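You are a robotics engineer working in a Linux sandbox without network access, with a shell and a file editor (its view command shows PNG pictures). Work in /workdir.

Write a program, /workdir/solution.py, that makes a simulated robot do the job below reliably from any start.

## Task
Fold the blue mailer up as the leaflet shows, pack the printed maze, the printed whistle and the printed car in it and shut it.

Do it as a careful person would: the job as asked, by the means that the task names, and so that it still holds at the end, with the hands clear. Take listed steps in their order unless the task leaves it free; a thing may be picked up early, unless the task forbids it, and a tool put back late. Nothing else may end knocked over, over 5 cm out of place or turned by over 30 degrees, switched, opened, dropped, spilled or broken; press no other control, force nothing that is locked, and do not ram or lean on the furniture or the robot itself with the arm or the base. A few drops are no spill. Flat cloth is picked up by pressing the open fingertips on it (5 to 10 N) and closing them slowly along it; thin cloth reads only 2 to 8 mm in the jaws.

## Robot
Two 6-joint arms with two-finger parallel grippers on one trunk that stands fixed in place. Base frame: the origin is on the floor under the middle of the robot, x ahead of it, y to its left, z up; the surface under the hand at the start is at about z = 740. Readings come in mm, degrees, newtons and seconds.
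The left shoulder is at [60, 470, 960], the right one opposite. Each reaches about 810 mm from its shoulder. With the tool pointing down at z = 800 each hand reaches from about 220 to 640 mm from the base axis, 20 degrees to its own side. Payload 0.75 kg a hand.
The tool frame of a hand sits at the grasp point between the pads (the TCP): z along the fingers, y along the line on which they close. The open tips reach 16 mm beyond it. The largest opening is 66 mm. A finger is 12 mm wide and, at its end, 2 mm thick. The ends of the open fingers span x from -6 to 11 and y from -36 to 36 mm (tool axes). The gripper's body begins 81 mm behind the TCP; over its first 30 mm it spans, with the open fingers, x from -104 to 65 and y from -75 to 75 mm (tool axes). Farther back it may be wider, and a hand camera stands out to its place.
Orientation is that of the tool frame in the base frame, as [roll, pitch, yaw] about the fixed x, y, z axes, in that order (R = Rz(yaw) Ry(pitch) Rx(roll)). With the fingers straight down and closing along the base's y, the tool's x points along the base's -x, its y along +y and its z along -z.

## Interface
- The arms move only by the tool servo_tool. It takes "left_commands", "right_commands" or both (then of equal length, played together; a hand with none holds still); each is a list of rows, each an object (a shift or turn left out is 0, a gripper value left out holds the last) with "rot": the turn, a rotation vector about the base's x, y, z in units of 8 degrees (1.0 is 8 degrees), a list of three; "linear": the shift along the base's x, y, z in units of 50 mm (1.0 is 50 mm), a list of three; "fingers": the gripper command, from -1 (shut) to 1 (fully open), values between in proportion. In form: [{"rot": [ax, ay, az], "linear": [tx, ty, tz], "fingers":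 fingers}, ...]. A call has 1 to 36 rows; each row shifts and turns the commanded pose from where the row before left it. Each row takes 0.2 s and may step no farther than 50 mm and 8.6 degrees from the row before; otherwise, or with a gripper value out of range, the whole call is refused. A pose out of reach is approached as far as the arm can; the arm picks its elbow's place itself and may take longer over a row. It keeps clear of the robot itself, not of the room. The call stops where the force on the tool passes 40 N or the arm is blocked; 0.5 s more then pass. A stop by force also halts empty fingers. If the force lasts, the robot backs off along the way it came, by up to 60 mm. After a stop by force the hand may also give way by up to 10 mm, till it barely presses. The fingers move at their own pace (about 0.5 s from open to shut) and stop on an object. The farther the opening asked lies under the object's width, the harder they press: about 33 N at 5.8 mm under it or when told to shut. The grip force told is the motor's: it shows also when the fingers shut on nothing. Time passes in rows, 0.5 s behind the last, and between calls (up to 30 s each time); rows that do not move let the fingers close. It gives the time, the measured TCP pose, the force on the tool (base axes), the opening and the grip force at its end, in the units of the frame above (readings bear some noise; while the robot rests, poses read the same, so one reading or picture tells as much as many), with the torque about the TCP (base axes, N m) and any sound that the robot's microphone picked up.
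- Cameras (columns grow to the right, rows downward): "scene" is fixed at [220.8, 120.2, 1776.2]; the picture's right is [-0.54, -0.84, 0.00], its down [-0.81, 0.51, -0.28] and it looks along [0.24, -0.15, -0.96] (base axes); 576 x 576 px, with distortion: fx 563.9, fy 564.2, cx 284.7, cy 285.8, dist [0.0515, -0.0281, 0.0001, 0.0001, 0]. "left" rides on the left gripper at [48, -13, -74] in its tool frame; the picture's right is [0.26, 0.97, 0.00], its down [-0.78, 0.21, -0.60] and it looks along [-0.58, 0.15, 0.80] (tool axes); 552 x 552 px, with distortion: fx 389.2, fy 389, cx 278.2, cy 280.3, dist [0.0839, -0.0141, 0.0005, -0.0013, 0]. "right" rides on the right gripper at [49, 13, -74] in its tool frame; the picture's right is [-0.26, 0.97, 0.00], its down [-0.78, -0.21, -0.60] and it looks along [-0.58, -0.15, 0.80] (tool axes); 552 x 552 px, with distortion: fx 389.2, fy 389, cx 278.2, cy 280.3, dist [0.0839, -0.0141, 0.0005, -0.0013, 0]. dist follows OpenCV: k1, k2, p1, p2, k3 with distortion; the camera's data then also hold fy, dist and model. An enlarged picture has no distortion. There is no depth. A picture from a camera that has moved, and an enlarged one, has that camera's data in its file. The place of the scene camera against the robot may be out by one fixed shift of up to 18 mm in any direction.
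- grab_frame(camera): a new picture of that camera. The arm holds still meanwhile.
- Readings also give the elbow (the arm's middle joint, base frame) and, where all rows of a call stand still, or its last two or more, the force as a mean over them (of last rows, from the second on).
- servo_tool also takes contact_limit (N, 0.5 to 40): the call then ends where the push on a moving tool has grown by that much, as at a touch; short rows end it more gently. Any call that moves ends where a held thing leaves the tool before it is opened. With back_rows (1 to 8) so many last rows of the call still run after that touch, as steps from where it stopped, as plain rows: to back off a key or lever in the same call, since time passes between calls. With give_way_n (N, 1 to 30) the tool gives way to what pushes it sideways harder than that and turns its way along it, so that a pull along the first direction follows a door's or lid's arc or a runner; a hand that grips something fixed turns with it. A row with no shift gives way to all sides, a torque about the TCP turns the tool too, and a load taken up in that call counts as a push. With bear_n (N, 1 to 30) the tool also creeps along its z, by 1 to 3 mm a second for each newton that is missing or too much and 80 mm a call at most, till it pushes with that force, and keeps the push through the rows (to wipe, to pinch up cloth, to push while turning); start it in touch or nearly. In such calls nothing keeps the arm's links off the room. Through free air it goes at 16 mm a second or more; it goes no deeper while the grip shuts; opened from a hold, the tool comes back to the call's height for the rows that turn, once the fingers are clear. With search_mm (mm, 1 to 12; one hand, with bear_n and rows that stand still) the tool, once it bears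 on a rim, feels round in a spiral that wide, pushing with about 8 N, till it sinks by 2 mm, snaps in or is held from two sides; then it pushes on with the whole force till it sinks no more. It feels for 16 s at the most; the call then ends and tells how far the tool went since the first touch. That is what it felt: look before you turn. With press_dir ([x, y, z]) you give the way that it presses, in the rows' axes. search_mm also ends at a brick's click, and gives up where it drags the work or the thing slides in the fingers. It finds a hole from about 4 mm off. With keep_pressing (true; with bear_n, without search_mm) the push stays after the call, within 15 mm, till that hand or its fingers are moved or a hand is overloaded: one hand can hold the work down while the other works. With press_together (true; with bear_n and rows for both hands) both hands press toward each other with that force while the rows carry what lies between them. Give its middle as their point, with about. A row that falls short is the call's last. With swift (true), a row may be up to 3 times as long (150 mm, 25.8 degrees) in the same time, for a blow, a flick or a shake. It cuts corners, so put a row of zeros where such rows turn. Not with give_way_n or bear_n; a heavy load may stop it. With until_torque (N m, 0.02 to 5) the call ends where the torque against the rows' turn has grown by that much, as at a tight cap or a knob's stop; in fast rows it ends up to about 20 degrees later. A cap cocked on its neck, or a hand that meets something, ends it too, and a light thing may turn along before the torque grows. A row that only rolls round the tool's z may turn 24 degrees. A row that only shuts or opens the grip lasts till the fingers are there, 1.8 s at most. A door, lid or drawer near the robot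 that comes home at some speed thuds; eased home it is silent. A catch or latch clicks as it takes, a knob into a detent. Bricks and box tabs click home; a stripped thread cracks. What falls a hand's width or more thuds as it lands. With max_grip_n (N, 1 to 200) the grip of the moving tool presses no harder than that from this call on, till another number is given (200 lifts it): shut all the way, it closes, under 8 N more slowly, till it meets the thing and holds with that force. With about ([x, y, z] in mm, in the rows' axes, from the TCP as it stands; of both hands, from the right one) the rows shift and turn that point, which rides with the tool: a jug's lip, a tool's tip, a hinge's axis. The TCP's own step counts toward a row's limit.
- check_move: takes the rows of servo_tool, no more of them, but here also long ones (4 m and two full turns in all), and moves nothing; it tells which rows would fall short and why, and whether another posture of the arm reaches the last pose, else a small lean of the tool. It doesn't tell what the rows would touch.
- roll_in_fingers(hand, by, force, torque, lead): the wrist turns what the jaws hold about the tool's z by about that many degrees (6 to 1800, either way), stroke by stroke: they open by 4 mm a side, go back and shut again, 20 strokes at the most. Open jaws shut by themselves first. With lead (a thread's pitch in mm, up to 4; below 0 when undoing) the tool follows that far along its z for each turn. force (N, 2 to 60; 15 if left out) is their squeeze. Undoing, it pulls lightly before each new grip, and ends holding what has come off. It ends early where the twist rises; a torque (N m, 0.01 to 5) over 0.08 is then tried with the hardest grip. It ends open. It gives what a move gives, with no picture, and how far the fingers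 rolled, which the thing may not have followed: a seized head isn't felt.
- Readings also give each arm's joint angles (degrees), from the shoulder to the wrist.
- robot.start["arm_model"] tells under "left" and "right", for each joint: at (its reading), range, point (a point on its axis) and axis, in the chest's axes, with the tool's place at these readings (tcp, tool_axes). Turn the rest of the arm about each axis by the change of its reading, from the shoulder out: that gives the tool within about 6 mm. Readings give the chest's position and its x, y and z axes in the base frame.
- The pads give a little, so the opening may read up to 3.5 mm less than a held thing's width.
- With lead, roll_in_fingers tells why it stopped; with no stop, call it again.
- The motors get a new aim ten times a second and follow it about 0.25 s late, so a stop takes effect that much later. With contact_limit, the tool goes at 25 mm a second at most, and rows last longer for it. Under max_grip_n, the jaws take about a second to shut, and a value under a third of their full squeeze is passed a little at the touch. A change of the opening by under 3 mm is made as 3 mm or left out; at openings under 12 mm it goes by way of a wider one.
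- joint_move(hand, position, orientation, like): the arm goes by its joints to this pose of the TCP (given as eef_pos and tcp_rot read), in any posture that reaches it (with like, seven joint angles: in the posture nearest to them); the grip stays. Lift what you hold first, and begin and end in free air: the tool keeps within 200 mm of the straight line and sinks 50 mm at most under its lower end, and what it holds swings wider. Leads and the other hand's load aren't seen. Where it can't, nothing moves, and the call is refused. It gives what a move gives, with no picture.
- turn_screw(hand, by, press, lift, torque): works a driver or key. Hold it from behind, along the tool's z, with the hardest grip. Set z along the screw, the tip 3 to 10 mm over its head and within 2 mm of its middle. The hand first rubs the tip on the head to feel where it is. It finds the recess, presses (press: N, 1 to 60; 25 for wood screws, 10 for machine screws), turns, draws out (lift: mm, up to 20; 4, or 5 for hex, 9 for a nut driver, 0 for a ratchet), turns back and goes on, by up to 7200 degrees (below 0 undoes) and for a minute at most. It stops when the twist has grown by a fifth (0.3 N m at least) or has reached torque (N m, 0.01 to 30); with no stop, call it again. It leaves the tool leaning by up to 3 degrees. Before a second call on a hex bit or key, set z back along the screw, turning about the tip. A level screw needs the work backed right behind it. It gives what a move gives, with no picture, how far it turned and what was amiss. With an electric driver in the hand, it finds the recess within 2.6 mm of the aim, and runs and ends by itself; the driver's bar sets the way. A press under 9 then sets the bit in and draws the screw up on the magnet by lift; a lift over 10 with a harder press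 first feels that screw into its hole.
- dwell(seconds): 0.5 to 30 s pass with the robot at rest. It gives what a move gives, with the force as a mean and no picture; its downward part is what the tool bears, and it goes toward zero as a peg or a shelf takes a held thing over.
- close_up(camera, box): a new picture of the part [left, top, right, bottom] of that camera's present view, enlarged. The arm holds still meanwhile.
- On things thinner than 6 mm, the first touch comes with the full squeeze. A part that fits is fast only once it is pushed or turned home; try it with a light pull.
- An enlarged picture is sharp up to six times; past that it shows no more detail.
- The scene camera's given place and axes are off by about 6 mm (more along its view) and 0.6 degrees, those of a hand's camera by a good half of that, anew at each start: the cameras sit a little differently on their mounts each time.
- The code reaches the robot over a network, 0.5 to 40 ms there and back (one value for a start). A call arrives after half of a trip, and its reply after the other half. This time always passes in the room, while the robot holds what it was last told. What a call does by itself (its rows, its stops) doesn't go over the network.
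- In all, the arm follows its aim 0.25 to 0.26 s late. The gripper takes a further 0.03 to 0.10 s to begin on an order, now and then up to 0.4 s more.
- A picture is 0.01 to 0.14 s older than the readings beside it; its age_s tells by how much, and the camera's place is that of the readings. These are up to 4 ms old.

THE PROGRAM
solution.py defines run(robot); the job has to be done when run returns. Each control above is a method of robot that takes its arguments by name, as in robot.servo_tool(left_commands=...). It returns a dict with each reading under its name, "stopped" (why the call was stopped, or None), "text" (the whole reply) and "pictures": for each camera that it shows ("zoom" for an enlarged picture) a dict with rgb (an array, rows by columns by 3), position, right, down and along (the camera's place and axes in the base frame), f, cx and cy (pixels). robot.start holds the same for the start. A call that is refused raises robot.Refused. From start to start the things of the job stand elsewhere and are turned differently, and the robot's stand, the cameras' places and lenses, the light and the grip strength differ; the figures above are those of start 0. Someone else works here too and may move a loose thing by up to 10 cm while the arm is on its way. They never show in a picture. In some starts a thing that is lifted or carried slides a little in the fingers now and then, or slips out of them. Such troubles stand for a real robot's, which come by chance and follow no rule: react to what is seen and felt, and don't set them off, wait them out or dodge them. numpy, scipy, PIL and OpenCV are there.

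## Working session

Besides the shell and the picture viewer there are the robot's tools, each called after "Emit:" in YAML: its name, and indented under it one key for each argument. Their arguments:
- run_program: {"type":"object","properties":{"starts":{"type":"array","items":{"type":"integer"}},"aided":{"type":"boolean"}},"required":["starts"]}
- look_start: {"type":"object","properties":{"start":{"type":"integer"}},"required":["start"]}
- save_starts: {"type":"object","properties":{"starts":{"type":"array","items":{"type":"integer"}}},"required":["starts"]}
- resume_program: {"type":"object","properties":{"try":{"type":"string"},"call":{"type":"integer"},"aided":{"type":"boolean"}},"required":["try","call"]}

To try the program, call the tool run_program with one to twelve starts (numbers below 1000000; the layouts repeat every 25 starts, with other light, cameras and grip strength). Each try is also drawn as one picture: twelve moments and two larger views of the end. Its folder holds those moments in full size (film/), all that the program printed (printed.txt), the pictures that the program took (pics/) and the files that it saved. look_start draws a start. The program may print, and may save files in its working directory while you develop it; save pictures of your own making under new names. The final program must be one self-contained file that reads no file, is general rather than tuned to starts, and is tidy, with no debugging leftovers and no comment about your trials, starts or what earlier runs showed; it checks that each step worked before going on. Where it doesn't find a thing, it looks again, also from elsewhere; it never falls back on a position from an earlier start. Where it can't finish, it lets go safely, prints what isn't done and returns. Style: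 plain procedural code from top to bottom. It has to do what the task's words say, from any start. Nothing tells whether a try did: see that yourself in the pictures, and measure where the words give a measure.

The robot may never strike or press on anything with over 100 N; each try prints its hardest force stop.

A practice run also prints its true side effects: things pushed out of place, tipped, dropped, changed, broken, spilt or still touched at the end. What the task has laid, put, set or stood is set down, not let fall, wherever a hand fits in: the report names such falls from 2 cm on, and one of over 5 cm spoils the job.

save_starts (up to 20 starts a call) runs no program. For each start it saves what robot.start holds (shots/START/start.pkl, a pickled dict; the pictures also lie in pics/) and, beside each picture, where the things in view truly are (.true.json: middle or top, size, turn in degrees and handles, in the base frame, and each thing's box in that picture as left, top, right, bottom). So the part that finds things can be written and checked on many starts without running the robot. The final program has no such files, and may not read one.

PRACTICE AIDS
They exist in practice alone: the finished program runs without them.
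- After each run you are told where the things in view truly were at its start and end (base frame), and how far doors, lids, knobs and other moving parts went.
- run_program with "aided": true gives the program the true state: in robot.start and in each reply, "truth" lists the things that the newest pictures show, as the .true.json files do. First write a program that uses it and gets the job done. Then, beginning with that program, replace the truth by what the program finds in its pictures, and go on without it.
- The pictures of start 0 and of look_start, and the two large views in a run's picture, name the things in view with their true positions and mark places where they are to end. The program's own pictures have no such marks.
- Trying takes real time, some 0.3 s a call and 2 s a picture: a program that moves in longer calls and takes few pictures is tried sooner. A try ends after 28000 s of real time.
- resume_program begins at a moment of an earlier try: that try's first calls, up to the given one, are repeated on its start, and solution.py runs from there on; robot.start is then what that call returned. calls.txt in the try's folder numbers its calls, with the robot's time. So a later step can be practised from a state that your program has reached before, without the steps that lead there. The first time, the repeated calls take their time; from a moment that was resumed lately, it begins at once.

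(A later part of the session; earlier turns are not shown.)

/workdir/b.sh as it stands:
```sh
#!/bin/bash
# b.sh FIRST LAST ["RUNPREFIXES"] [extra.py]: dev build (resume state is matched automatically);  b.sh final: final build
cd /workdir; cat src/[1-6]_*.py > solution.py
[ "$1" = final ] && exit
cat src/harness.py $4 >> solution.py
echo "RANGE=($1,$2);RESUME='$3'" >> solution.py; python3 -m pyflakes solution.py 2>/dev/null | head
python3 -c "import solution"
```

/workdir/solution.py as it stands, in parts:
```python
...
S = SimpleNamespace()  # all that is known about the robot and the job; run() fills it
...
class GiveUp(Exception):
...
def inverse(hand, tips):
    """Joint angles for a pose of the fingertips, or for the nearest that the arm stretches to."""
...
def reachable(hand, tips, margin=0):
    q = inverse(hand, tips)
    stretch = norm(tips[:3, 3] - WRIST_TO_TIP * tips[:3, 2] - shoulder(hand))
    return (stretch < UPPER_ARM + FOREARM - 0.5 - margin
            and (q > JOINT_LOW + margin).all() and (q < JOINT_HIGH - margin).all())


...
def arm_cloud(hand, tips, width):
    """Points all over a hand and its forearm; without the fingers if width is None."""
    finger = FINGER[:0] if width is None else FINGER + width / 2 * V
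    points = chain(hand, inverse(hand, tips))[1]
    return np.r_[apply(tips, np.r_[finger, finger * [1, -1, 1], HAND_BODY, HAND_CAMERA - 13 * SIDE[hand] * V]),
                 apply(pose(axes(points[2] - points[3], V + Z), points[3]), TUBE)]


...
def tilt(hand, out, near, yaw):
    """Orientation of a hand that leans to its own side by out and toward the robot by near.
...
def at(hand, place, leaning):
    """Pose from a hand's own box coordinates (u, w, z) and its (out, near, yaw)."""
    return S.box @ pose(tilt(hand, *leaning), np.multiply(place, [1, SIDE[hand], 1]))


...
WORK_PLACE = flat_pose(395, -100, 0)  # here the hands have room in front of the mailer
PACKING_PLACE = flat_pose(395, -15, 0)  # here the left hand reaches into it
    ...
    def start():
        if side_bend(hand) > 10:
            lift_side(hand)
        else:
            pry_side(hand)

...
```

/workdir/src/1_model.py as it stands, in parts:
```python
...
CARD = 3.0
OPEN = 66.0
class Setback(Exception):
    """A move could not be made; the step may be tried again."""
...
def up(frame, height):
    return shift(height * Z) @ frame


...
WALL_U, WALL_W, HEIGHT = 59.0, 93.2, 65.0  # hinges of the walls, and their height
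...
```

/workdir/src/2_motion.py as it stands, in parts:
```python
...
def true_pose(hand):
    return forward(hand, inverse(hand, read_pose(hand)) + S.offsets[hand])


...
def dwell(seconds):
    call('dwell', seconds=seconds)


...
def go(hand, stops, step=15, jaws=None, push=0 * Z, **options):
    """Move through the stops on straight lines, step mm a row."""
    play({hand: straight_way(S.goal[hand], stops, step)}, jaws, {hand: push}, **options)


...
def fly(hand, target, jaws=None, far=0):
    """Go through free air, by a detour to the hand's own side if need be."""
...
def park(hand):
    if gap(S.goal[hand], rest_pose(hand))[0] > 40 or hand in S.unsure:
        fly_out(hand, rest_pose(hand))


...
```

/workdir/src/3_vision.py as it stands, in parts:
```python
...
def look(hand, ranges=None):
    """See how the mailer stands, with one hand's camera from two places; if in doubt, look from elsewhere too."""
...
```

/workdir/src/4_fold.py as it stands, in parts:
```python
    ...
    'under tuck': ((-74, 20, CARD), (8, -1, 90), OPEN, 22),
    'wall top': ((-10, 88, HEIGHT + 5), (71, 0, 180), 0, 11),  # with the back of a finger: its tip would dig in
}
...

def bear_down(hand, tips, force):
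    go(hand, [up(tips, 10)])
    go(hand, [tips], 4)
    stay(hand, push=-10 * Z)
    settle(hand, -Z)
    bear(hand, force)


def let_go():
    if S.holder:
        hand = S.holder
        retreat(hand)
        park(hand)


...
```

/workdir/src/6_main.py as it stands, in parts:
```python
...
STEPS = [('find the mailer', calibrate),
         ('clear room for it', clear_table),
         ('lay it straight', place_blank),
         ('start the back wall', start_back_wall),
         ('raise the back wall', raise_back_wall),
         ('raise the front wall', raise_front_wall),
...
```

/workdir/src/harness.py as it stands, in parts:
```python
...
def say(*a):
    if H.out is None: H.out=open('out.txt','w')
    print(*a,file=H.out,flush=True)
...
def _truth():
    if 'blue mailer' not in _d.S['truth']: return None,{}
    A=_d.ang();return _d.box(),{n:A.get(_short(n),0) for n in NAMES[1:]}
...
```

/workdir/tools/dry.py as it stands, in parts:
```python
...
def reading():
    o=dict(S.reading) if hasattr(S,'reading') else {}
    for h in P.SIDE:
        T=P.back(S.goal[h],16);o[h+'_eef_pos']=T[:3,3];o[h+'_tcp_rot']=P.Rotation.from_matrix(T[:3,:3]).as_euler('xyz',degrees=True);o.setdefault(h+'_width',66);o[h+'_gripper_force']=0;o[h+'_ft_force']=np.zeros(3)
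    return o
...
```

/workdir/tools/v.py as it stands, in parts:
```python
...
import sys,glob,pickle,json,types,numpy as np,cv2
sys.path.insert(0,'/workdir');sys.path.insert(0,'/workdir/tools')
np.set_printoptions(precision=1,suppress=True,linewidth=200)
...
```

```bash
cd /workdir && cat src/1_model.py && cat > /tmp/t.py <<'E'
import sys;sys.path.insert(0,'/workdir')
import numpy as np
np.set_printoptions(precision=2,suppress=True)
from solution import *
for yaw in (90,-90,180,0): print(yaw, tilt('left',80,0,yaw).T)
E
python3 /tmp/t.py; cat tools/dry.py
```

```text
"""Fold the blue mailer as the leaflet shows, pack the three printed toys in it and shut it.

Units are mm, degrees and newtons. Poses are 4x4 matrices; a hand's pose is that of the point
midway between its fingertips. The box frame lies on the table under the middle of the mailer's
floor, with u toward the lid and v to the left. A hand's own coordinates (u, w, z) mirror v so
that w points to that hand's side.
"""
import itertools
import re
from contextlib import suppress
from types import SimpleNamespace

import cv2
import numpy as np
from numpy.linalg import inv, norm
from scipy.ndimage import map_coordinates
from scipy.optimize import least_squares
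from scipy.spatial import cKDTree
from scipy.spatial.transform import Rotation

S = SimpleNamespace()  # all that is known about the robot and the job; run() fills it
U, V, Z = np.eye(3)
SIDE = {'left': 1, 'right': -1}
OTHER = {'left': 'right', 'right': 'left'}
TABLE = 740.0
CARD = 3.0
OPEN = 66.0


class Setback(Exception):
    """A move could not be made; the step may be tried again."""


class GiveUp(Exception):
    """The job cannot go on."""


# ---------------------------------------------------------------- geometry

def sin(angle):
    return np.sin(np.radians(angle))


def cos(angle):
    return np.cos(np.radians(angle))


def bearing(vector):
    return np.degrees(np.arctan2(vector[1], vector[0]))


def unit(vector):
    return np.asarray(vector, float) / (norm(vector, axis=-1, keepdims=True) + 1e-12)


def turn(vector):
    """Rotation matrix of a rotation vector in degrees."""
    return cv2.Rodrigues(np.radians(np.asarray(vector, float)))[0]


def turn_vector(matrix):
    return Rotation.from_matrix(matrix).as_rotvec(degrees=True)


def axes(z, x):
    """Orientation with the given z axis and its x axis as near to x as can be."""
    z = unit(z)
    x = unit(x - z * np.dot(x, z))
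    return np.stack([x, np.cross(z, x), z], 1)


def pose(rotation, position):
    matrix = np.eye(4)
    matrix[:3, :3], matrix[:3, 3] = rotation, position
    return matrix


def shift(vector):
    return pose(np.eye(3), vector)


def flat_pose(x, y, yaw, z=TABLE):
    return pose(turn(yaw * Z), [x, y, z])


def small_pose(values):
    return pose(turn(values[3:6]), values[:3])


def apply(frame, points):
    return np.asarray(points, float) @ frame[:3, :3].T + frame[:3, 3]


def up(frame, height):
    return shift(height * Z) @ frame


def back(frame, distance):
    return frame @ shift(-distance * Z)


def gap(a, b):
    """Distance and angle between two poses."""
    cosine = (np.sum(a[:3, :3] * b[:3, :3]) - 1) / 2
    return norm(a[:3, 3] - b[:3, 3]), np.degrees(np.arccos(np.clip(cosine, -1, 1)))


def blend(a, b, share):
    rotation = turn(share * turn_vector(b[:3, :3] @ a[:3, :3].T)) @ a[:3, :3]
    return pose(rotation, a[:3, 3] + share * (b[:3, 3] - a[:3, 3]))


def sweep(start, end, step):
    """Values after start up to end, no more than step apart."""
    return np.linspace(start, end, int(abs(end - start) / step) + 2)[1:]


# ---------------------------------------------------------------- the mailer as hinged panels

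WALL_U, WALL_W, HEIGHT = 59.0, 93.2, 65.0  # hinges of the walls, and their height
EAR_W, WING_W, LID_U, TUCK_U = 89.8, 82.2, 124.0, 238.6
EAR = [(62.2, 89.8), (62.2, 141.5), (66, 145.5), (106.5, 145.5), (120.5, 120.5), (122.8, 89.8)]
WING = [(126.7, 82.2), (128.5, 90), (139, 109), (149, 120), (166, 132), (176, 138.7), (213.5, 138.7), (233, 82.2)]
SLOT = [(19.4, 84.6), (44.3, 84.6), (44.3, 89.5), (19.4, 89.5)]


def ring(corners, flip_u=1, flip_v=1):
    """Mirrored polygon, counter-clockwise."""
    corners = np.array(corners, float) * [flip_u, flip_v]
    return corners if cv2.contourArea(corners.astype(np.float32), True) > 0 else corners[::-1]


def both_halves(half):
    return ring(half + [(u, -v) for u, v in half[::-1]])


def list_panels():
    """name: (parent, point on the hinge, hinge axis, outline in the flat blank)"""
    panels = {
        'floor': (None, None, None, both_halves([(-59, 93.2), (59, 93.2)])),
        'front': ('floor', -WALL_U * U, V,
                  both_halves([(-59, 89.8), (-124, 89.8), (-124, 11), (-116.2, 7.8), (-113, 1)])),
        'back': ('floor', WALL_U * U, -V, both_halves([(59, 89.8), (124, 89.8)])),
        'lid': ('back', LID_U * U, -V, both_halves([(124, 82.2), (238.6, 82.2)])),
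        'tuck': ('lid', TUCK_U * U, -V, both_halves([(238.6, 78), (277, 78), (288, 75), (296, 67), (299, 56)])),
    }
    for side, s in SIDE.items():
        for name, parent, hinge, outline, flip_u in (
                ('outer', 'floor', WALL_W, [(-60.6, 93.2), (60.6, 93.2), (60.6, 158.4), (-60.6, 158.4)], 1),
                ('top', side + ' outer', 158.4, [(-56.6, 158.4), (56.6, 158.4), (56.6, 164.9), (-56.6, 164.9)], 1),
                ('inner', side + ' top', 164.9, [(-56.5, 164.9), (56.5, 164.9), (53.5, 229.3), (-53.5, 229.3)], 1),
                ('front ear', 'front', EAR_W, EAR, -1), ('back ear', 'back', EAR_W, EAR, 1),
                ('wing', 'lid', WING_W, WING, 1)):
            panels[side + ' ' + name] = (parent, s * hinge * V, s * U, ring(outline, flip_u, s))
    return panels


PANELS = list_panels()
NAMES = list(PANELS)
SLOTS = [ring(SLOT, a, b)[::-1] for a in (1, -1) for b in (1, -1)]
MAP_ORIGIN = np.array([130, 240])


def draw_blank():
    """Number of the panel at each half millimetre of the flat blank; -1 beside it."""
    picture = np.full((960, 870), -1, np.int16)
    for number, outline in [(k, PANELS[name][3]) for k, name in enumerate(NAMES)] + [(-1, slot) for slot in SLOTS]:
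        cv2.fillPoly(picture, [np.round((outline + MAP_ORIGIN) * 2).astype(np.int32)], number)
    return picture


BLANK = draw_blank()


def panel_at(points):
    cells = np.clip((points[..., :2] + MAP_ORIGIN) * 2 + 0.5, 0, [869, 959]).astype(int)
    return BLANK[cells[..., 1], cells[..., 0]]


def sample_outlines():
    """Points along all panel edges: their panel, place, outward normal and whether the edge is a cut."""
    rows = []
    for number, name in enumerate(NAMES):
        for outline in [PANELS[name][3]] + (SLOTS if name == 'floor' else []):
            for a, b in zip(outline, np.roll(outline, -1, 0)):
                count, along = int(norm(b - a) / 5), unit(b - a)
                rows += [[number, *(a + (i + 0.5) / count * (b - a)), 0, along[1], -along[0], 0] for i in range(count)]
    rows = np.array(rows)
    points, normals = rows[:, 1:4], rows[:, 4:]
    return rows[:, 0].astype(int), points, normals, panel_at(points + normals) < 0


EDGE_PANEL, EDGE_POINT, EDGE_NORMAL, EDGE_CUT = sample_outlines()


def panel_frames(box, angles):
    """For each panel, the pose that takes it from the flat blank to where it is."""
    frames = {'floor': up(box, CARD / 2)}
    for name in NAMES[1:]:
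        parent, point, axis, _ = PANELS[name]
        rotation = turn(axis * angles[name])
        frames[name] = frames[parent] @ pose(rotation, point - rotation @ point)
    return np.array(list(frames.values()))


def panel_frame(name, changes=None):
    """A panel's pose in the box frame, with some fold angles changed."""
    return panel_frames(np.eye(4), {**S.angles, **(changes or {})})[NAMES.index(name)]


def carried_by(name):
    """The panel and all that hang on it."""
    return [name] + [n for child in NAMES if PANELS[child][0] == name for n in carried_by(child)]


def card_cloud():
    """Points all over the mailer as it stands."""
    grid = np.mgrid[-124:300:4, -230:231:4, 0:1].reshape(3, -1).T
    grid = grid[panel_at(grid) >= 0]
    points, owner = np.r_[grid, EDGE_POINT], np.r_[panel_at(grid), EDGE_PANEL]
    return place_points(panel_frames(S.box, S.angles), owner, points)


def place_points(frames, owner, points, directions=False):
    turned = np.einsum('nij,nj->ni', frames[owner, :3, :3], points)
    return turned if directions else turned + frames[owner, :3, 3]


90 [[ 0.  -0.2  1. ]
 [-1.  -0.   0. ]
 [ 0.  -1.  -0.2]]
-90 [[ 0.   0.2 -1. ]
 [ 1.  -0.   0. ]
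 [ 0.  -1.  -0.2]]
180 [[-1.  -0.   0. ]
 [-0.   0.2 -1. ]
 [ 0.  -1.  -0.2]]
0 [[ 1.   0.   0. ]
 [ 0.  -0.2  1. ]
 [ 0.  -1.  -0.2]]
"""dry run of all fold actions on a perfect robot: reachability + clearances for box perturbations"""
from v import *
import copy,traceback,time
from coll import clear
S=P.S;np_=np
class R:
    class Refused(Exception): pass
def reading():
    o=dict(S.reading) if hasattr(S,'reading') else {}
    for h in P.SIDE:
        T=P.back(S.goal[h],16);o[h+'_eef_pos']=T[:3,3];o[h+'_tcp_rot']=P.Rotation.from_matrix(T[:3,:3]).as_euler('xyz',degrees=True);o.setdefault(h+'_width',66);o[h+'_gripper_force']=0;o[h+'_ft_force']=np.zeros(3)
    return o
def call(c,**k):
    S.reading=reading();S.reading['stopped']=None
    for h in P.SIDE:
        for r in k.get(h+'_commands',[]):
            if 'fingers' in r: S.reading[h+'_width']=max(33*(r['fingers']+1),9*('max_grip_n' in k))
    return S.reading
P.call=call;bad={};_play=P.play;CHECK=[True];LOOK=[False];_look=P.look
def play(ways,jaws=None,pushes=None,**k):
    by=[f.name for f in traceback.extract_stack() if f.name not in('play','go','stay')][-1]
    for h,w in ways.items():
        for T in w:
            if not P.reachable(h,T): bad['UNREACH %s %s q%s'%(by,h[0],P.inverse(h,T).round())]=0;break
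    if by!='fly' and CHECK[0]:
        F={short(n):T for n,T in zip(P.NAMES,P.panel_frames(S.box,S.angles))}
        for h,w in ways.items():
            for m in range(len(w)-1,-1,-4):
                g=P.OTHER[h];T=ways[g][min(m,len(ways[g])-1)] if g in ways else S.goal[g]
                for a,b in clear(h,P.inverse(h,w[m]),P.opening(h),P.inverse(g,T),P.opening(g),{}).items():
                    if b<8: bad[h[0]+'.'+a]=min(b,bad.get(h[0]+'.'+a,99))
    return _play(ways,jaws,pushes,**k)
P.play=play
def look(h,r=None):
    if LOOK[0]:
        for T in P.choose_views(h,list(r or {}),300): P.fly(h,T,66)
P.look=look
def reset(snap):
    vars(S).clear();vars(S).update(copy.deepcopy(snap));S.offsets={h:np.zeros(6) for h in P.SIDE};S.goal={h:P.rest_pose(h) for h in P.SIDE};S.command={h:P.back(S.goal[h],16) for h in P.SIDE}
    S.trail={h:[] for h in P.SIDE};S.holder=S.hold=None;S.peaks={};S.push={};S.unsure=set();S.angles=dict.fromkeys(P.NAMES[1:],0.);S.reading=reading()
def seq():
    F,W,K=P.FLAT_PLACE,P.WORK_PLACE,P.PACKING_PLACE
    return [(F,'pry_wing'),(F,'lift_lid'),(F,'drag',W,[(-10,140),(-10,200)]),(W,'fold_back'),(W,'pry_front'),(W,'lift_front'),(W,'fold_front'),(W,'pull',W),(W,'fold_ear','right','back'),(W,'fold_ear','right','front'),(W,'fold_ear','left','back'),(W,'fold_ear','left','front'),
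     (W,'straighten','back'),(W,'straighten','front'),(W,'pry_side','left'),(W,'lift_side','left'),(W,'roll_side','left'),(W,'latch_side','left',True),(W,'flatten_wing','right'),(W,'pry_side','right'),(W,'lift_side','right'),(W,'roll_side','right'),(W,'latch_side','right',True),
     (W,'pull',K),(K,'pull',K),(K,'fold_tuck'),(K,'fold_wing','right'),(K,'fold_wing','left'),(K,'close_lid')]
def dry(snap,d,only=None):
    reset(snap)
    for place,name,*a in seq():
        S.box=place@P.flat_pose(*d,0);bad.clear()
        if S.holder and name!='close_lid': S.holder=S.hold=None;S.goal={h:P.rest_pose(h) for h in P.SIDE}
        try: getattr(P,name)(*a)
        except P.Setback as e:
            bad['SETBACK %s in %s'%(e,[f.name for f in traceback.extract_tb(e.__traceback__)][1:-1])]=0;S.holder=None;S.goal={h:P.rest_pose(h) for h in P.SIDE}
        if bad and (not only or name in only): print(d,name,*[x for x in a if isinstance(x,str)],' '.join('%s=%.0f'%kv for kv in bad.items()))
if __name__=='__main__':
    snap=pickle.load(open(rundir(sys.argv[1])+'/snaps.pkl','rb'));snap=snap[max(k for k in snap if isinstance(k,int))][1]
    for d in eval(sys.argv[2]): dry(snap,d,sys.argv[3:])
```

```bash
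cd /workdir && cat > /tmp/t.py <<'E'
import sys;sys.path.insert(0,'/workdir')
import numpy as np
np.set_printoptions(precision=0,suppress=True)
from solution import *
for P_,h in ((PACKING_PLACE,'left'),(WORK_PLACE,'left'),(WORK_PLACE,'right')):
  S.box=P_
  for lean in (80,70,60):
    for yaw in (90,-90,-70,-110,180,0):
        T=at(h,(0,87,74),(lean,0,yaw));q=inverse(h,T)
        print(h,P_[:2,3],lean,yaw,q,reachable(h,T),'zmin %.0f'%(arm_cloud(h,T,66)[:,2].min()-740))
E
python3 /tmp/t.py; python3 - <<'E'
import pickle
o=pickle.load(open('/workdir/shots/0/start.pkl','rb'))
for j in o['arm_model']['left']['joints'] if 'joints' in o['arm_model']['left'] else o['arm_model']['left']: print(j)
E
```

```text
left [395. -15.] 80 90 [ 28.9  46.2 109.2 112.7  69.1  22.9] True zmin -25
left [395. -15.] 80 -90 [  28.9   46.2  109.2  112.7   69.1 -157.1] True zmin 29
left [395. -15.] 80 -70 [  28.9   46.2  109.2  112.7   69.1 -177.1] False zmin 24
left [395. -15.] 80 -110 [  28.9   46.2  109.2  112.7   69.1 -137.1] True zmin 32
left [395. -15.] 80 180 [ 28.9  46.2 109.2 112.7  69.1 -67.1] True zmin 14
left [395. -15.] 80 0 [ 28.9  46.2 109.2 112.7  69.1 112.9] True zmin 14
left [395. -15.] 70 90 [ 30.2  40.5 110.1 106.7  58.   30. ] True zmin -1
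left [395. -15.] 70 -90 [  30.2   40.5  110.1  106.7   58.  -150. ] True zmin 45
left [395. -15.] 70 -70 [  30.2   40.5  110.1  106.7   58.  -170. ] True zmin 41
left [395. -15.] 70 -110 [  30.2   40.5  110.1  106.7   58.  -130. ] True zmin 49
left [395. -15.] 70 180 [ 30.2  40.5 110.1 106.7  58.  -60. ] True zmin 32
left [395. -15.] 70 0 [ 30.2  40.5 110.1 106.7  58.  120. ] True zmin 32
left [395. -15.] 60 90 [ 32.2  35.8 109.3  97.2  47.6  40.9] True zmin 25
left [395. -15.] 60 -90 [  32.2   35.8  109.3   97.2   47.6 -139.1] True zmin 63
left [395. -15.] 60 -70 [  32.2   35.8  109.3   97.2   47.6 -159.1] True zmin 59
left [395. -15.] 60 -110 [  32.2   35.8  109.3   97.2   47.6 -119.1] True zmin 59
left [395. -15.] 60 180 [ 32.2  35.8 109.3  97.2  47.6 -49.1] True zmin 44
left [395. -15.] 60 0 [ 32.2  35.8 109.3  97.2  47.6 130.9] True zmin 44
left [ 395. -100.] 80 90 [ 38.9  50.5  97.1 119.2  61.4  28.4] True zmin -25
left [ 395. -100.] 80 -90 [  38.9   50.5   97.1  119.2   61.4 -151.6] True zmin 29
left [ 395. -100.] 80 -70 [  38.9   50.5   97.1  119.2   61.4 -171.6] True zmin 24
left [ 395. -100.] 80 -110 [  38.9   50.5   97.1  119.2   61.4 -131.6] True zmin 32
left [ 395. -100.] 80 180 [ 38.9  50.5  97.1 119.2  61.4 -61.6] True zmin 14
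left [ 395. -100.] 80 0 [ 38.9  50.5  97.1 119.2  61.4 118.4] True zmin 14
left [ 395. -100.] 70 90 [ 39.9  45.5  97.5 110.9  50.5  36.8] True zmin -1
left [ 395. -100.] 70 -90 [  39.9   45.5   97.5  110.9   50.5 -143.2] True zmin 45
left [ 395. -100.] 70 -70 [  39.9   45.5   97.5  110.9   50.5 -163.2] True zmin 41
left [ 395. -100.] 70 -110 [  39.9   45.5   97.5  110.9   50.5 -123.2] True zmin 49
left [ 395. -100.] 70 180 [ 39.9  45.5  97.5 110.9  50.5 -53.2] True zmin 32
left [ 395. -100.] 70 0 [ 39.9  45.5  97.5 110.9  50.5 126.8] True zmin 32
left [ 395. -100.] 60 90 [41.5 41.8 95.8 97.6 40.9 50.5] True zmin 25
left [ 395. -100.] 60 -90 [  41.5   41.8   95.8   97.6   40.9 -129.5] True zmin 63
left [ 395. -100.] 60 -70 [  41.5   41.8   95.8   97.6   40.9 -149.5] True zmin 59
left [ 395. -100.] 60 -110 [  41.5   41.8   95.8   97.6   40.9 -109.5] True zmin 59
left [ 395. -100.] 60 180 [ 41.5  41.8  95.8  97.6  40.9 -39.5] True zmin 44
left [ 395. -100.] 60 0 [ 41.5  41.8  95.8  97.6  40.9 140.5] True zmin 44
right [ 395. -100.] 80 90 [ 11.8  43.4 118.6  98.2  76.8  18.1] True zmin -25
right [ 395. -100.] 80 -90 [  11.8   43.4  118.6   98.2   76.8 -161.9] True zmin 29
right [ 395. -100.] 80 -70 [ 11.8  43.4 118.6  98.2  76.8 178.1] False zmin 24
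right [ 395. -100.] 80 -110 [  11.8   43.4  118.6   98.2   76.8 -141.9] True zmin 32
right [ 395. -100.] 80 180 [ 11.8  43.4 118.6  98.2  76.8 -71.9] True zmin 14
right [ 395. -100.] 80 0 [ 11.8  43.4 118.6  98.2  76.8 108.1] True zmin 14
right [ 395. -100.] 70 90 [ 13.4  36.8 120.3  94.3  66.4  24.4] True zmin -1
right [ 395. -100.] 70 -90 [  13.4   36.8  120.3   94.3   66.4 -155.6] True zmin 45
right [ 395. -100.] 70 -70 [  13.4   36.8  120.3   94.3   66.4 -175.6] False zmin 41
right [ 395. -100.] 70 -110 [  13.4   36.8  120.3   94.3   66.4 -135.6] True zmin 49
right [ 395. -100.] 70 180 [ 13.4  36.8 120.3  94.3  66.4 -65.6] True zmin 32
right [ 395. -100.] 70 0 [ 13.4  36.8 120.3  94.3  66.4 114.4] True zmin 32
right [ 395. -100.] 60 90 [ 16.   31.  120.6  88.1  56.4  33.2] True zmin 25
right [ 395. -100.] 60 -90 [  16.    31.   120.6   88.1   56.4 -146.8] True zmin 63
right [ 395. -100.] 60 -70 [  16.    31.   120.6   88.1   56.4 -166.8] True zmin 59
right [ 395. -100.] 60 -110 [  16.    31.   120.6   88.1   56.4 -126.8] True zmin 59
right [ 395. -100.] 60 180 [ 16.   31.  120.6  88.1  56.4 -56.8] True zmin 44
right [ 395. -100.] 60 0 [ 16.   31.  120.6  88.1  56.4 123.2] True zmin 44
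at
range
point
axis
slides
tcp
tool_axes
```

```bash
cd /workdir && cat > exp/x1.py <<'E'
def _top():
    t=_d.S['truth']['blue mailer left wall top'];return np.array(t['centre']),_truth()[1]['left top']
def _x():
    hand='left';let_go();park('right');look('right');park('right')
    for lean,w in GEOM:
        for force in FORCES:
            tips=at(hand,(0,w,HEIGHT+9),(lean,0,-95))
            fly(hand,up(tips,45),OPEN);bear_down(hand,tips,force);dwell(30)
            F=S.reading['left_ft_force'];T=inv(_truth()[0])@true_pose(hand);a=_top()
            go(hand,[up(S.goal[hand],14)],5);b=_top()
            stuck=b[0][2]>a[0][2]+3
            say('lean',lean,'w',w,'force',force,'F',np.round(F),'tip',T[:3,3],'top %.0f'%a[1],'STUCK' if stuck else '',b[0])
            if stuck: return
            go(hand,[up(tips,45)])
STEPS[12]=('x',_x)
GEOM=[(80,86.5),(76,87.5),(76,90),(70,84)];FORCES=(8,14,20,26)
E
./b.sh 12 13 "082" exp/x1.py
```

```text
(no output)
```

Emit:
resume_program:
  try: "082_start21"
  call: 624
  aided: true

```text
start 21: the program ran to its end; ended at 2077 s after 151 calls; force stops 0; side effects: none; picture: runs/084_start21/film.png
truly, at the start (base frame, mm): blue mailer middle [345.0, -199.0, 741.0], turned -68.0 degrees; printed maze middle [426.0, 280.0, 748.0], turned -150.0 degrees; blue mailer inside top [349.0, -198.0, 743.0], turned -68.0 degrees; printed whistle middle [535.0, 118.0, 748.0], turned -75.0 degrees; printed car middle [519.0, 197.0, 749.0], turned 172.0 degrees; blue mailer front wall middle [260.0, -233.0, 741.0], turned to 0.0 degrees (shut 90.0, open 0.0); blue mailer left outer wall middle [298.0, -82.0, 741.0], turned to -0.0 degrees (shut 90.0, open 0.0); blue mailer left front ear middle [218.0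, -125.0, 741.0], turned to -0.0 degrees (shut 90.0, open 0.0); blue mailer back wall middle [430.0, -165.0, 741.0], turned to -0.0 degrees (shut 90.0, open 0.0); blue mailer left inner wall middle [272.0, -16.0, 741.0], turned to 0.0 degrees (shut 90.0, open 0.0); transfer tape middle [285.0, 230.0, 750.0], turned -99.0 degrees; blue mailer left wall top middle [285.0, -49.0, 741.0], turned to 0.0 degrees (shut 90.0, open 0.0); blue mailer left back ear middle [386.0, -58.0, 741.0], turned to 0.0 degrees (shut 90.0, open 0.0); blue mailer right outer wall middle [391.0, -316.0, 741.0], turned to -0.0 degrees (shut 90.0, open 0.0); blue mailer right front ear middle [304.0, -341.0, 741.0], turned to -0.0 degrees (shut 90.0, open 0.0); blue mailer right back ear middle [472.0, -274.0, 741.0], turned to 0.0 degrees (shut 90.0, open 0.0)
truly, at the end (base frame, mm): blue mailer middle [396.0, -25.0, 741.0], turned -90.0 degrees; printed maze middle [409.0, -23.0, 751.0], turned -180.0 degrees; blue mailer inside top [400.0, -25.0, 743.0], turned -90.0 degrees; printed whistle middle [403.0, 38.0, 751.0], turned 160.0 degrees; printed car middle [409.0, -76.0, 752.0], turned -179.0 degrees; blue mailer left lid wing middle [432.0, 54.0, 865.0], turned to 96.9 degrees (shut 90.0, open 0.0); blue mailer left wall top middle [396.0, 65.0, 807.0], turned to 81.8 degrees (shut 90.0, open 0.0); blue mailer left outer wall middle [396.0, 69.0, 774.0], turned to 89.6 degrees (shut 90.0, open 0.0); blue mailer left inner wall middle [396.0, 61.0, 775.0], turned to 97.5 degrees (shut 90.0, open 0.0); blue mailer left front ear middle [363.0, 65.0, 773.0], turned to 89.5 degrees (shut 90.0, open 0.0); blue mailer lid middle [456.0, -25.0, 864.0], turned to -0.5 degrees (shut 90.0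, open 0.0); blue mailer tuck flap middle [431.0, -25.0, 935.0], turned to 62.4 degrees (shut 90.0, open 0.0); blue mailer back wall middle [455.0, -25.0, 774.0], turned to 89.9 degrees (shut 90.0, open 0.0); blue mailer front wall middle [337.0, -25.0, 774.0], turned to 90.0 degrees (shut 90.0, open 0.0); blue mailer right lid wing middle [433.0, -104.0, 865.0], turned to 97.5 degrees (shut 90.0, open 0.0); blue mailer right wall top middle [397.0, -115.0, 807.0], turned to 81.7 degrees (shut 90.0, open 0.0)
truly, parts that move: blue mailer front wall turns from 90 (shut) to 0 (open) degrees: 0 at the start, 0 to 90 on the way, 90 at the end; blue mailer left outer wall turns from 90 (shut) to 0 (open) degrees: -0 at the start, -0 to 90.4 on the way, 89.6 at the end; blue mailer left front ear turns from 90 (shut) to 0 (open) degrees: -0 at the start, -0 to 90 on the way, 89.5 at the end; blue mailer back wall turns from 90 (shut) to 0 (open) degrees: -0 at the start, -0 to 89.9 on the way, 89.9 at the end; blue mailer left inner wall turns from 90 (shut) to 0 (open) degrees: 0 at the start, 0 to 98.7 on the way, 97.5 at the end; blue mailer left wall top turns from 90 (shut) to 0 (open) degrees: 0 at the start, 0 to 81.8 on the way, 81.8 at the end; blue mailer left back ear turns from 90 (shut) to 0 (open) degrees: 0 at the start, 0 to 90 on the way, 89.5 at the end; blue mailer right outer wall turns from 90 (shut) to 0 (open) degrees: -0 at the start, -0 to 89.6 on the way, 89.6 at the end
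ok
```

```bash
cd /workdir && cat runs/084_start21/out.txt
```

```text
resumed 082_start21 12 mismatch 0.3
== step 12 call 624 t 1443 real 0
   630 see 0.81 397,-16,-1.0 e0,2,-0.1 topL=83(81) earBL=93(90) wingL=98 outerR=88(90) earFR=91 wingR=97
lean 80 w 86.5 force 8 F [ 1.  1. 12.] tip [ 5.5 92.1 75.4] top 81  [398.  70. 807.]
lean 80 w 86.5 force 14 F [-0.  1. 19.] tip [ 3.2 91.8 74.8] top 81  [398.  70. 807.]
lean 80 w 86.5 force 20 F [ 1.  1. 25.] tip [ 3.5 93.2 74.1] top 81  [398.  70. 807.]
lean 80 w 86.5 force 26 F [-0.  0. 29.] tip [ 3.4 93.3 73.8] top 81  [397.  69. 807.]
lean 76 w 87.5 force 8 F [ 0.  1. 11.] tip [ 1.3 92.4 75.6] top 81  [398.  68. 807.]
lean 76 w 87.5 force 14 F [-0.  1. 18.] tip [ 1.6 92.8 74.7] top 81  [398.  68. 807.]
lean 76 w 87.5 force 20 F [ 0.  1. 24.] tip [ 0.2 93.  73.9] top 81  [397.  67. 807.]
lean 76 w 87.5 force 26 F [-0.  1. 32.] tip [ 1.4 93.5 73.3] top 81  [396.  68. 807.]
lean 76 w 90 force 8 F [-2.  1.  3.] tip [ 0.2 99.7 53.6] top 81  [396.  68. 807.]
lean 76 w 90 force 14 F [-1.  1.  2.] tip [ -5.1 102.5  42.2] top 81  [396.  68. 807.]
lean 76 w 90 force 20 F [-0.  0.  1.] tip [ -9.7 106.4  31.5] top 81  [396.  68. 807.]
lean 76 w 90 force 26 F [ 0. -1.  5.] tip [-13.6 109.8  22.7] top 81  [396.  68. 807.]
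lean 70 w 84 force 8 F [ 1.  1. 11.] tip [ 4.4 89.3 76.9] top 81  [396.  67. 807.]
lean 70 w 84 force 14 F [-0.  0. 17.] tip [ 2.9 89.9 76.2] top 82  [396.  67. 807.]
lean 70 w 84 force 20 F [ 0. -0. 23.] tip [ 1.6 91.1 75.3] top 82  [396.  66. 807.]
lean 70 w 84 force 26 F [-1. -0. 30.] tip [ 1.5 92.7 73.2] top 82  [396.  65. 807.]
== step 13 call 775 t 2077 real 288
```

```bash
cd /workdir && cat > /tmp/t.py <<'E'
import sys,pickle;sys.path.insert(0,'/workdir')
import numpy as np
np.set_printoptions(precision=1,suppress=True,linewidth=200)
from numpy.linalg import inv
def show(run,a,b,h='left'):
    L=pickle.load(open('/workdir/runs/%s/log.pkl'%run,'rb'))
    for l in L:
        if a<=l['n']<=b:
            B=l['B'];g=inv(B)@l['goal'][h];t=inv(B)@l['true'][h];e=inv(l['box'])@l['goal'][h]
            print(l['n'],l['by'],'goal(est box)',e[:3,3],'goal',g[:3,3],'true',t[:3,3],'F',l['read'][h+'_ft_force'],'drift',l['drift'][h],'box',B[:2,3])
show(sys.argv[1],int(sys.argv[2]),int(sys.argv[3]),*sys.argv[4:])
E
cp /tmp/t.py tools/tip.py; python3 tools/tip.py 084_start21 630 660; python3 tools/tip.py 082_start21 625 645
```

```text
630 hand_view goal(est box) [-96.1 133.  157.6] goal [-92.8 133.6 157.6] true [-93.3 135.4 157. ] F [3.9, -3.9, -2.8] drift [-1. -1.  1.  1. -1. -1.] box [396.6 -18.6]
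631 fly goal(est box) [-93.3 131.1 157.6] goal [-92.6 134.  157.6] true [-93.  135.9 157.5] F [3.3, -3.1, -2.3] drift [-1. -1.  1.  1. -1. -1.] box [396.9 -18.5]
632 fly goal(est box) [  0.   86.5 119. ] goal [  0.5  88.8 119. ] true [  1.   89.3 117. ] F [-7.4, 3.4, 4.9] drift [-1.  1. -1.  1.  1. -1.] box [396.9 -18.5]
633 bear_down goal(est box) [-0.  86.5 84. ] goal [ 0.5 88.8 84. ] true [ 2.1 89.7 81.9] F [-7.3, 3.6, 5.5] drift [-1.  1. -1.  1.  1. -1.] box [396.9 -18.5]
634 bear_down goal(est box) [-0.  86.5 74. ] goal [ 0.5 88.8 74. ] true [ 5.4 89.4 78.6] F [-3.9, 4.3, 7.2] drift [-1.  1. -1.  1.  1. -1.] box [396.9 -18.5]
635 bear_down goal(est box) [-0.  86.5 74. ] goal [ 0.5 88.7 74. ] true [ 6.2 89.7 77.1] F [0.7, 0.9, 16.2] drift [-1.  1. -1.  1.  1. -1.] box [396.9 -18.5]
636 bear goal(est box) [-0.  86.5 77.1] goal [ 0.3 90.  77.1] true [ 5.8 91.4 75.4] F [3.7, -0.9, 8.4] drift [-1.  1. -1.  1.  1. -1.] box [396.8 -19.8]
637 bear goal(est box) [-0.  86.5 77.1] goal [ 0.3 90.  77.1] true [ 5.7 91.4 75.3] F [-0.9, 1.3, 12.4] drift [-1.  1. -1.  1.  1. -1.] box [396.8 -19.8]
638 _x goal(est box) [-0.  86.5 77.1] goal [ 0.3 90.2 77.1] true [ 5.5 92.1 75.4] F [1.0, 0.9, 12.0] drift [-1.  1. -1.  1.  1. -1.] box [396.5 -19.9]
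639 _x goal(est box) [-0.  86.5 91.1] goal [ 0.4 90.  91.1] true [ 3.1 92.7 89.6] F [7.5, -3.1, -8.8] drift [-1. -1.  1. -1. -1.  1.] box [396.6 -19.8]
640 _x goal(est box) [ -0.   86.5 119. ] goal [  0.4  90.  119. ] true [  3.4  92.1 117.9] F [7.3, -3.2, -7.5] drift [-1. -1.  1. -1. -1.  1.] box [396.6 -19.8]
641 fly goal(est box) [  0.   86.5 119. ] goal [  0.4  90.  119. ] true [  2.3  92.6 117.8] F [7.8, -3.7, -7.1] drift [-1. -1.  1. -1. -1.  1.] box [396.6 -19.8]
642 bear_down goal(est box) [-0.  86.5 84. ] goal [ 0.4 90.  84. ] true [ 1.7 92.  82.7] F [-6.4, 2.1, 5.6] drift [-1.  1. -1.  1.  1. -1.] box [396.6 -19.8]
643 bear_down goal(est box) [-0.  86.5 74. ] goal [ 0.3 90.2 74. ] true [ 3.8 91.4 76.6] F [-6.8, 3.7, 7.0] drift [-1.  1. -1.  1.  1. -1.] box [396.5 -19.9]
644 bear_down goal(est box) [-0.  86.5 74. ] goal [ 0.3 90.3 74. ] true [ 3.4 92.2 75.4] F [-3.7, 2.7, 17.1] drift [-1.  1. -1.  1.  1. -1.] box [396.8 -20.1]
645 bear goal(est box) [-0.  86.5 75.4] goal [ 0.3 90.3 75.4] true [ 3.4 92.2 75.4] F [-2.1, 1.9, 16.3] drift [-1.  1. -1.  1.  1. -1.] box [396.8 -20.1]
646 bear goal(est box) [-0.  86.5 75.4] goal [ 0.3 90.2 75.4] true [ 3.3 92.4 75. ] F [-2.6, 2.4, 19.8] drift [-1.  1. -1.  1.  1. -1.] box [396.8 -20. ]
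647 _x goal(est box) [-0.  86.5 75.4] goal [ 0.2 90.4 75.4] true [ 3.2 91.8 74.8] F [-0.4, 0.7, 19.1] drift [-1.  1. -1.  1.  1. -1.] box [396.9 -20.2]
648 _x goal(est box) [-0.  86.5 89.4] goal [ 0.1 90.4 89.4] true [ 2.8 92.7 88. ] F [8.0, -3.7, -8.7] drift [-1. -1.  1. -1. -1.  1.] box [396.8 -20.2]
649 _x goal(est box) [ -0.   86.5 119. ] goal [  0.1  90.4 119. ] true [  3.6  93.3 117.9] F [7.7, -3.1, -7.0] drift [-1. -1.  1. -1. -1.  1.] box [396.8 -20.2]
650 fly goal(est box) [  0.   86.5 119. ] goal [  0.1  90.4 119. ] true [  3.3  93.4 118. ] F [5.2, -3.3, -5.4] drift [-1. -1.  1. -1. -1.  1.] box [396.8 -20.2]
651 bear_down goal(est box) [-0.  86.5 84. ] goal [ 0.1 90.4 84. ] true [ 3.3 92.6 82.4] F [-6.9, 3.2, 5.5] drift [-1.  1. -1.  1.  1. -1.] box [396.8 -20.2]
652 bear_down goal(est box) [-0.  86.5 74. ] goal [ 0.1 90.4 74. ] true [ 4.  92.  76.8] F [-5.9, 4.5, 8.0] drift [-1.  1. -1.  1.  1. -1.] box [396.8 -20.1]
653 bear_down goal(est box) [-0.  86.5 74. ] goal [ 0.2 90.5 74. ] true [ 3.8 91.9 75.3] F [-3.9, 3.2, 16.5] drift [-1.  1. -1.  1.  1. -1.] box [396.9 -20.2]
654 bear goal(est box) [-0.  86.5 75.3] goal [ 0.2 90.5 75.3] true [ 3.6 92.  74.9] F [-0.8, 0.1, 17.9] drift [-1.  1. -1.  1.  1. -1.] box [396.9 -20.2]
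655 bear goal(est box) [-0.  86.5 75.3] goal [ 0.2 90.3 75.3] true [ 3.5 92.5 74.7] F [-1.7, 0.9, 25.6] drift [-1.  1. -1.  1.  1. -1.] box [396.9 -20. ]
656 _x goal(est box) [-0.  86.5 75.3] goal [ 0.3 90.6 75.3] true [ 3.5 93.2 74.1] F [1.0, 1.2, 25.3] drift [-1.  1. -1.  1.  1. -1.] box [397.8 -20.4]
657 _x goal(est box) [-0.  86.5 89.3] goal [ 0.3 90.8 89.3] true [ 2.5 93.2 88.3] F [8.0, -3.8, -8.9] drift [-1. -1.  1. -1. -1.  1.] box [397.7 -20.6]
658 _x goal(est box) [ -0.   86.5 119. ] goal [  0.3  90.8 119. ] true [  2.7  92.7 118.1] F [7.1, -3.5, -6.9] drift [-1. -1.  1. -1. -1.  1.] box [397.7 -20.6]
659 fly goal(est box) [  0.   86.5 119. ] goal [  0.3  90.8 119. ] true [  1.8  93.3 118. ] F [7.8, -3.6, -8.0] drift [-1. -1.  1. -1. -1.  1.] box [397.7 -20.6]
660 bear_down goal(est box) [-0.  86.5 84. ] goal [ 0.3 90.8 84. ] true [ 2.  92.  82.8] F [-5.6, 1.9, 4.0] drift [-1.  1. -1.  1.  1. -1.] box [397.7 -20.6]
625 retreat goal(est box) [-96.1 133.  157.6] goal [-92.9 133.4 157.6] true [-93.4 134.5 156. ] F [5.4, -5.3, -1.1] drift [-1. -1.  1.  1. -1. -1.] box [396.7 -18.4]
626 fly goal(est box) [-96.1 133.  157.6] goal [-92.7 133.5 157.6] true [-93.3 135.1 156.1] F [4.9, -4.7, -2.8] drift [-1. -1.  1.  1. -1. -1.] box [396.8 -18.3]
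627 fly goal(est box) [-10.   88.  150.9] goal [ -6.7  88.4 150.9] true [ -7.   89.1 149.5] F [-7.3, 4.4, 3.6] drift [-1.  1. -1.  1.  1. -1.] box [396.8 -18.3]
628 hold goal(est box) [-10.   88.  150.9] goal [ -6.7  88.4 150.9] true [ -5.7  88.9 149.5] F [-6.8, 3.2, 3.6] drift [-1.  1. -1.  1.  1. -1.] box [396.8 -18.3]
629 bear_down goal(est box) [-10.   88.   80.9] goal [-6.7 88.4 80.9] true [-4.9 89.3 79.1] F [-7.1, 3.8, 4.6] drift [-1.  1. -1.  1.  1. -1.] box [396.8 -18.3]
630 bear_down goal(est box) [-10.   88.   70.9] goal [-6.7 88.4 70.9] true [-5.1 89.6 69.6] F [-6.7, 2.9, 5.7] drift [-1.  1. -1.  1.  1. -1.] box [396.8 -18.3]
631 bear_down goal(est box) [-10.   88.   70.9] goal [-6.7 88.4 70.9] true [-4.9 89.6 68.5] F [-4.6, 2.9, 15.5] drift [-1.  1. -1.  1.  1. -1.] box [396.8 -18.3]
632 bear goal(est box) [-10.   88.   68.5] goal [-6.7 88.3 68.5] true [-5.  88.8 68.6] F [-8.5, 3.2, 17.3] drift [-1.  1. -1.  1.  1. -1.] box [396.8 -18.2]
633 bear goal(est box) [-10.   88.   68.5] goal [-6.7 88.3 68.5] true [-5.  88.7 68.5] F [-4.3, 1.7, 18.2] drift [-1.  1. -1.  1.  1. -1.] box [396.8 -18.1]
634 fly goal(est box) [-10.   88.   68.5] goal [-6.7 88.3 68.5] true [-4.9 88.6 68.4] F [-2.9, 0.4, 17.0] drift [-1.  1. -1.  1.  1. -1.] box [396.8 -18.1]
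635 hand_view goal(est box) [-10.   88.   68.5] goal [-6.7 88.3 68.5] true [-4.9 88.6 68.4] F [-2.9, 0.4, 17.0] drift [-1.  1. -1.  1.  1. -1.] box [396.8 -18.1]
636 fly goal(est box) [-10.   88.   68.5] goal [-6.9 88.3 68.5] true [-5.1 88.6 68.3] F [-3.5, 1.8, 16.9] drift [-1.  1. -1.  1.  1. -1.] box [396.7 -18.2]
637 hand_view goal(est box) [-10.   88.   68.5] goal [-6.9 88.3 68.5] true [-5.1 88.6 68.3] F [-3.5, 1.8, 16.9] drift [-1.  1. -1.  1.  1. -1.] box [396.7 -18.2]
638 fly goal(est box) [-7.1 86.3 68.5] goal [-6.9 88.2 68.5] true [-5.  88.5 68.1] F [-2.0, 1.3, 16.8] drift [-1.  1. -1.  1.  1. -1.] box [396.9 -18.1]
639 close_lid goal(est box) [-7.1 86.3 68.5] goal [-6.9 88.2 68.5] true [-5.  88.5 68.1] F [-2.0, 1.4, 16.5] drift [-1.  1. -1.  1.  1. -1.] box [396.9 -18.1]
640 close_lid goal(est box) [-7.1 86.3 68.5] goal [-7.2 88.5 68.5] true [-4.7 89.2 67.4] F [-2.2, 1.3, 17.9] drift [-1.  1. -1.  1.  1. -1.] box [397.2 -18.4]
641 press_lid goal(est box) [-7.1 86.3 68.5] goal [-7.5 88.8 68.5] true [-5.  89.5 67.4] F [-0.1, 0.9, 17.5] drift [-1.  1. -1.  1.  1. -1.] box [397.4 -18.7]
642 press_lid goal(est box) [-7.1 86.3 68.5] goal [-7.4 88.6 68.5] true [-5.  89.4 67.4] F [-1.9, 1.9, 17.7] drift [-1.  1. -1.  1.  1. -1.] box [397.4 -18.5]
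643 press_lid goal(est box) [-7.1 86.3 68.5] goal [-7.4 88.5 68.5] true [-4.7 89.6 67.2] F [-1.4, 1.0, 17.9] drift [-1.  1. -1.  1.  1. -1.] box [397.4 -18.4]
644 press_lid goal(est box) [-7.1 86.3 68.5] goal [-7.6 88.5 68.5] true [-4.9 89.4 67.4] F [-0.8, 1.3, 17.5] drift [-1.  1. -1.  1.  1. -1.] box [397.5 -18.4]
645 retreat goal(est box) [ -7.1  86.3 150.9] goal [ -2.2  85.8 150.9] true [ -1.4  88.6 146. ] F [8.6, -3.4, -7.4] drift [-1. -1.  1. -1. -1.  1.] box [394.  -15.6]
```

```bash
cd /workdir && python3 - <<'E'
import sys;sys.path.insert(0,'/workdir/tools');from sub import *
sub('4',"""    'wall top': ((-10, 88, HEIGHT + 5), (71, 0, 180), 0, 11),  # with the back of a finger: its tip would dig in""",
"""    'wall top': ((0, 85, HEIGHT + CARD), (80, 0, -90), OPEN, 12),  # with the fingers' sides: a tip would dig in""")
sub('4',"""    bear_down(hand, tips, force)
    before = S.box
""","""    bear_down(hand, tips, force)
    if true_pose(hand)[2, 3] < tips[2, 3] - 9:
        raise Setback('the fingers have slipped off the mailer')
    before = S.box
""")
E
grep -n "pry_front\|STOP\|lift_front" runs/082_start15/out.txt | head -40; cat tools/pry.py; cat tools/hf.py
```

```text
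31:201 pry_front
33:    220 STOP stopped in row 3 (left hand): the force on the tool passed its limit at 40 N (the readings are from after the stop); the commanded pose is now the measured one ['pry_front', 'pry']
34:    SETBACK 220 pry_front stopped in row 3 (left hand): the force on the tool passed its limit at 40 N (the readings are from after the stop); the commanded pose is now the measured one
37:230 pry_front
39:    248 STOP stopped in row 4 (left hand): the force on the tool passed its limit at 40 N (the readings are from after the stop); the commanded pose is now the measured one ['pry_front', 'pry']
40:    SETBACK 248 pry_front stopped in row 4 (left hand): the force on the tool passed its limit at 40 N (the readings are from after the stop); the commanded pose is now the measured one
43:258 pry_front
45:    276 STOP stopped in row 3 (left hand): the force on the tool passed its limit at 40 N (the readings are from after the stop); the commanded pose is now the measured one ['pry_front', 'pry']
46:    SETBACK 276 pry_front stopped in row 3 (left hand): the force on the tool passed its limit at 40 N (the readings are from after the stop); the commanded pose is now the measured one
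49:286 pry_front
51:    304 STOP stopped in row 4 (left hand): the force on the tool passed its limit at 40 N (the readings are from after the stop); the commanded pose is now the measured one ['pry_front', 'pry']
52:    SETBACK 304 pry_front stopped in row 4 (left hand): the force on the tool passed its limit at 40 N (the readings are from after the stop); the commanded pose is now the measured one
55:314 pry_front
57:    332 STOP stopped in row 11 (left hand): the force on the tool passed its limit at 40 N (the readings are from after the stop); the commanded pose is now the measured one ['pry_front', 'pry']
58:    SETBACK 332 pry_front stopped in row 11 (left hand): the force on the tool passed its limit at 40 N (the readings are from after the stop); the commanded pose is now the measured one
63:361 pry_front
65:    379 STOP stopped in row 4 (left hand): the force on the tool passed its limit at 40 N (the readings are from after the stop); the commanded pose is now the measured one ['pry_front', 'pry']
66:    SETBACK 379 pry_front stopped in row 4 (left hand): the force on the tool passed its limit at 40 N (the readings are from after the stop); the commanded pose is now the measured one
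69:389 pry_front
71:    406 STOP stopped in row 4 (left hand): the force on the tool passed its limit at 40 N (the readings are from after the stop); the commanded pose is now the measured one ['pry_front', 'pry']
72:    SETBACK 406 pry_front stopped in row 4 (left hand): the force on the tool passed its limit at 40 N (the readings are from after the stop); the commanded pose is now the measured one
75:416 pry_front
78:441 lift_front
107:    606 STOP stopped in row 3 (left hand): the held thing left the tool; the commanded pose is now the measured one ['wrapped', 'roll_side']
120:    683 STOP stopped in row 3 (right hand): the held thing left the tool; the commanded pose is now the measured one ['wrapped', 'roll_side']
"""pry.py RUNS: one line per pry"""
from v import *
inv=np.linalg.inv
for d in sorted(sum((glob.glob('/workdir/runs/%s*'%a) for a in sys.argv[2:]),[])):
    L=pickle.load(open(d+'/log.pkl','rb'));by={l['n']:l for l in L}
    starts=[(int(x.split()[0]),x.split()[1:]) for x in open(d+'/out.txt') if len(x.split())>1 and x.split()[1]==sys.argv[1]]
    for n,w in starts:
        seq=[l for l in L if l['n']>n and l['by']=='pry'][:8];k=[i for i,l in enumerate(seq) if len(l['hands'])==2][0]
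        a,b,c=seq[k-1],seq[k],seq[k+1];h=a['hands'][0];g=P.OTHER[h]
        name={'pry_front':'front','pry_wing':'right wing','pry_side':h+' inner','pry_ear':'right front ear'}[sys.argv[1]]
        T=lambda l,h:(inv(l['box'])@l['true'][h])[:3,3];G=lambda l,h:(inv(l['box'])@l['goal'][h])[:3,3];dB=lambda l:np.r_[(inv(a['B'])@l['B'])[:2,3],P.bearing((inv(a['B'])@l['B'])[:2,0])]
        F=lambda l,h:np.round(l['read'][h+'_ft_force']).astype(int)
        print(d[-7:],n,h[0],'touch',T(a,h),'F',F(a,h),F(b,h),'hold',F(b,g),'dB',dB(b),dB(c),'top d',T(c,h)-G(c,h),'Fh',F(c,g),'%.0f %.0f'%(c['A'][name],by[min(c['n']+4,max(by))]['A'][name]))
"""hf.py RUN a b hand: one hand's force, offset from goal and joints per call"""
from v import *
r,a,b,h=sys.argv[1],int(sys.argv[2]),int(sys.argv[3]),sys.argv[4];inv=np.linalg.inv
for l in log(r):
    if a<=l['n']<=b and l['name']!='grab_frame' and l['by']!='fly':
        T=inv(l['box'])@l['true'][h];C=inv(l['box'])@P.back(l['cmd'][h],-16);F=np.array(l['read'][h+'_ft_force']);o=P.OTHER[h]
        print(l['n'],l['by'][:10],''.join(x[0] for x in l['hands']),T[:3,3],'cmd',C[:3,3],'F',F.round().astype(int),'|%.0f|'%np.linalg.norm(F),'q',np.round(l['read'][h+'_joint angles'])[[0,1,3,4,5,6]].astype(int),'other F',np.round(l['read'][o+'_ft_force']).astype(int))
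```

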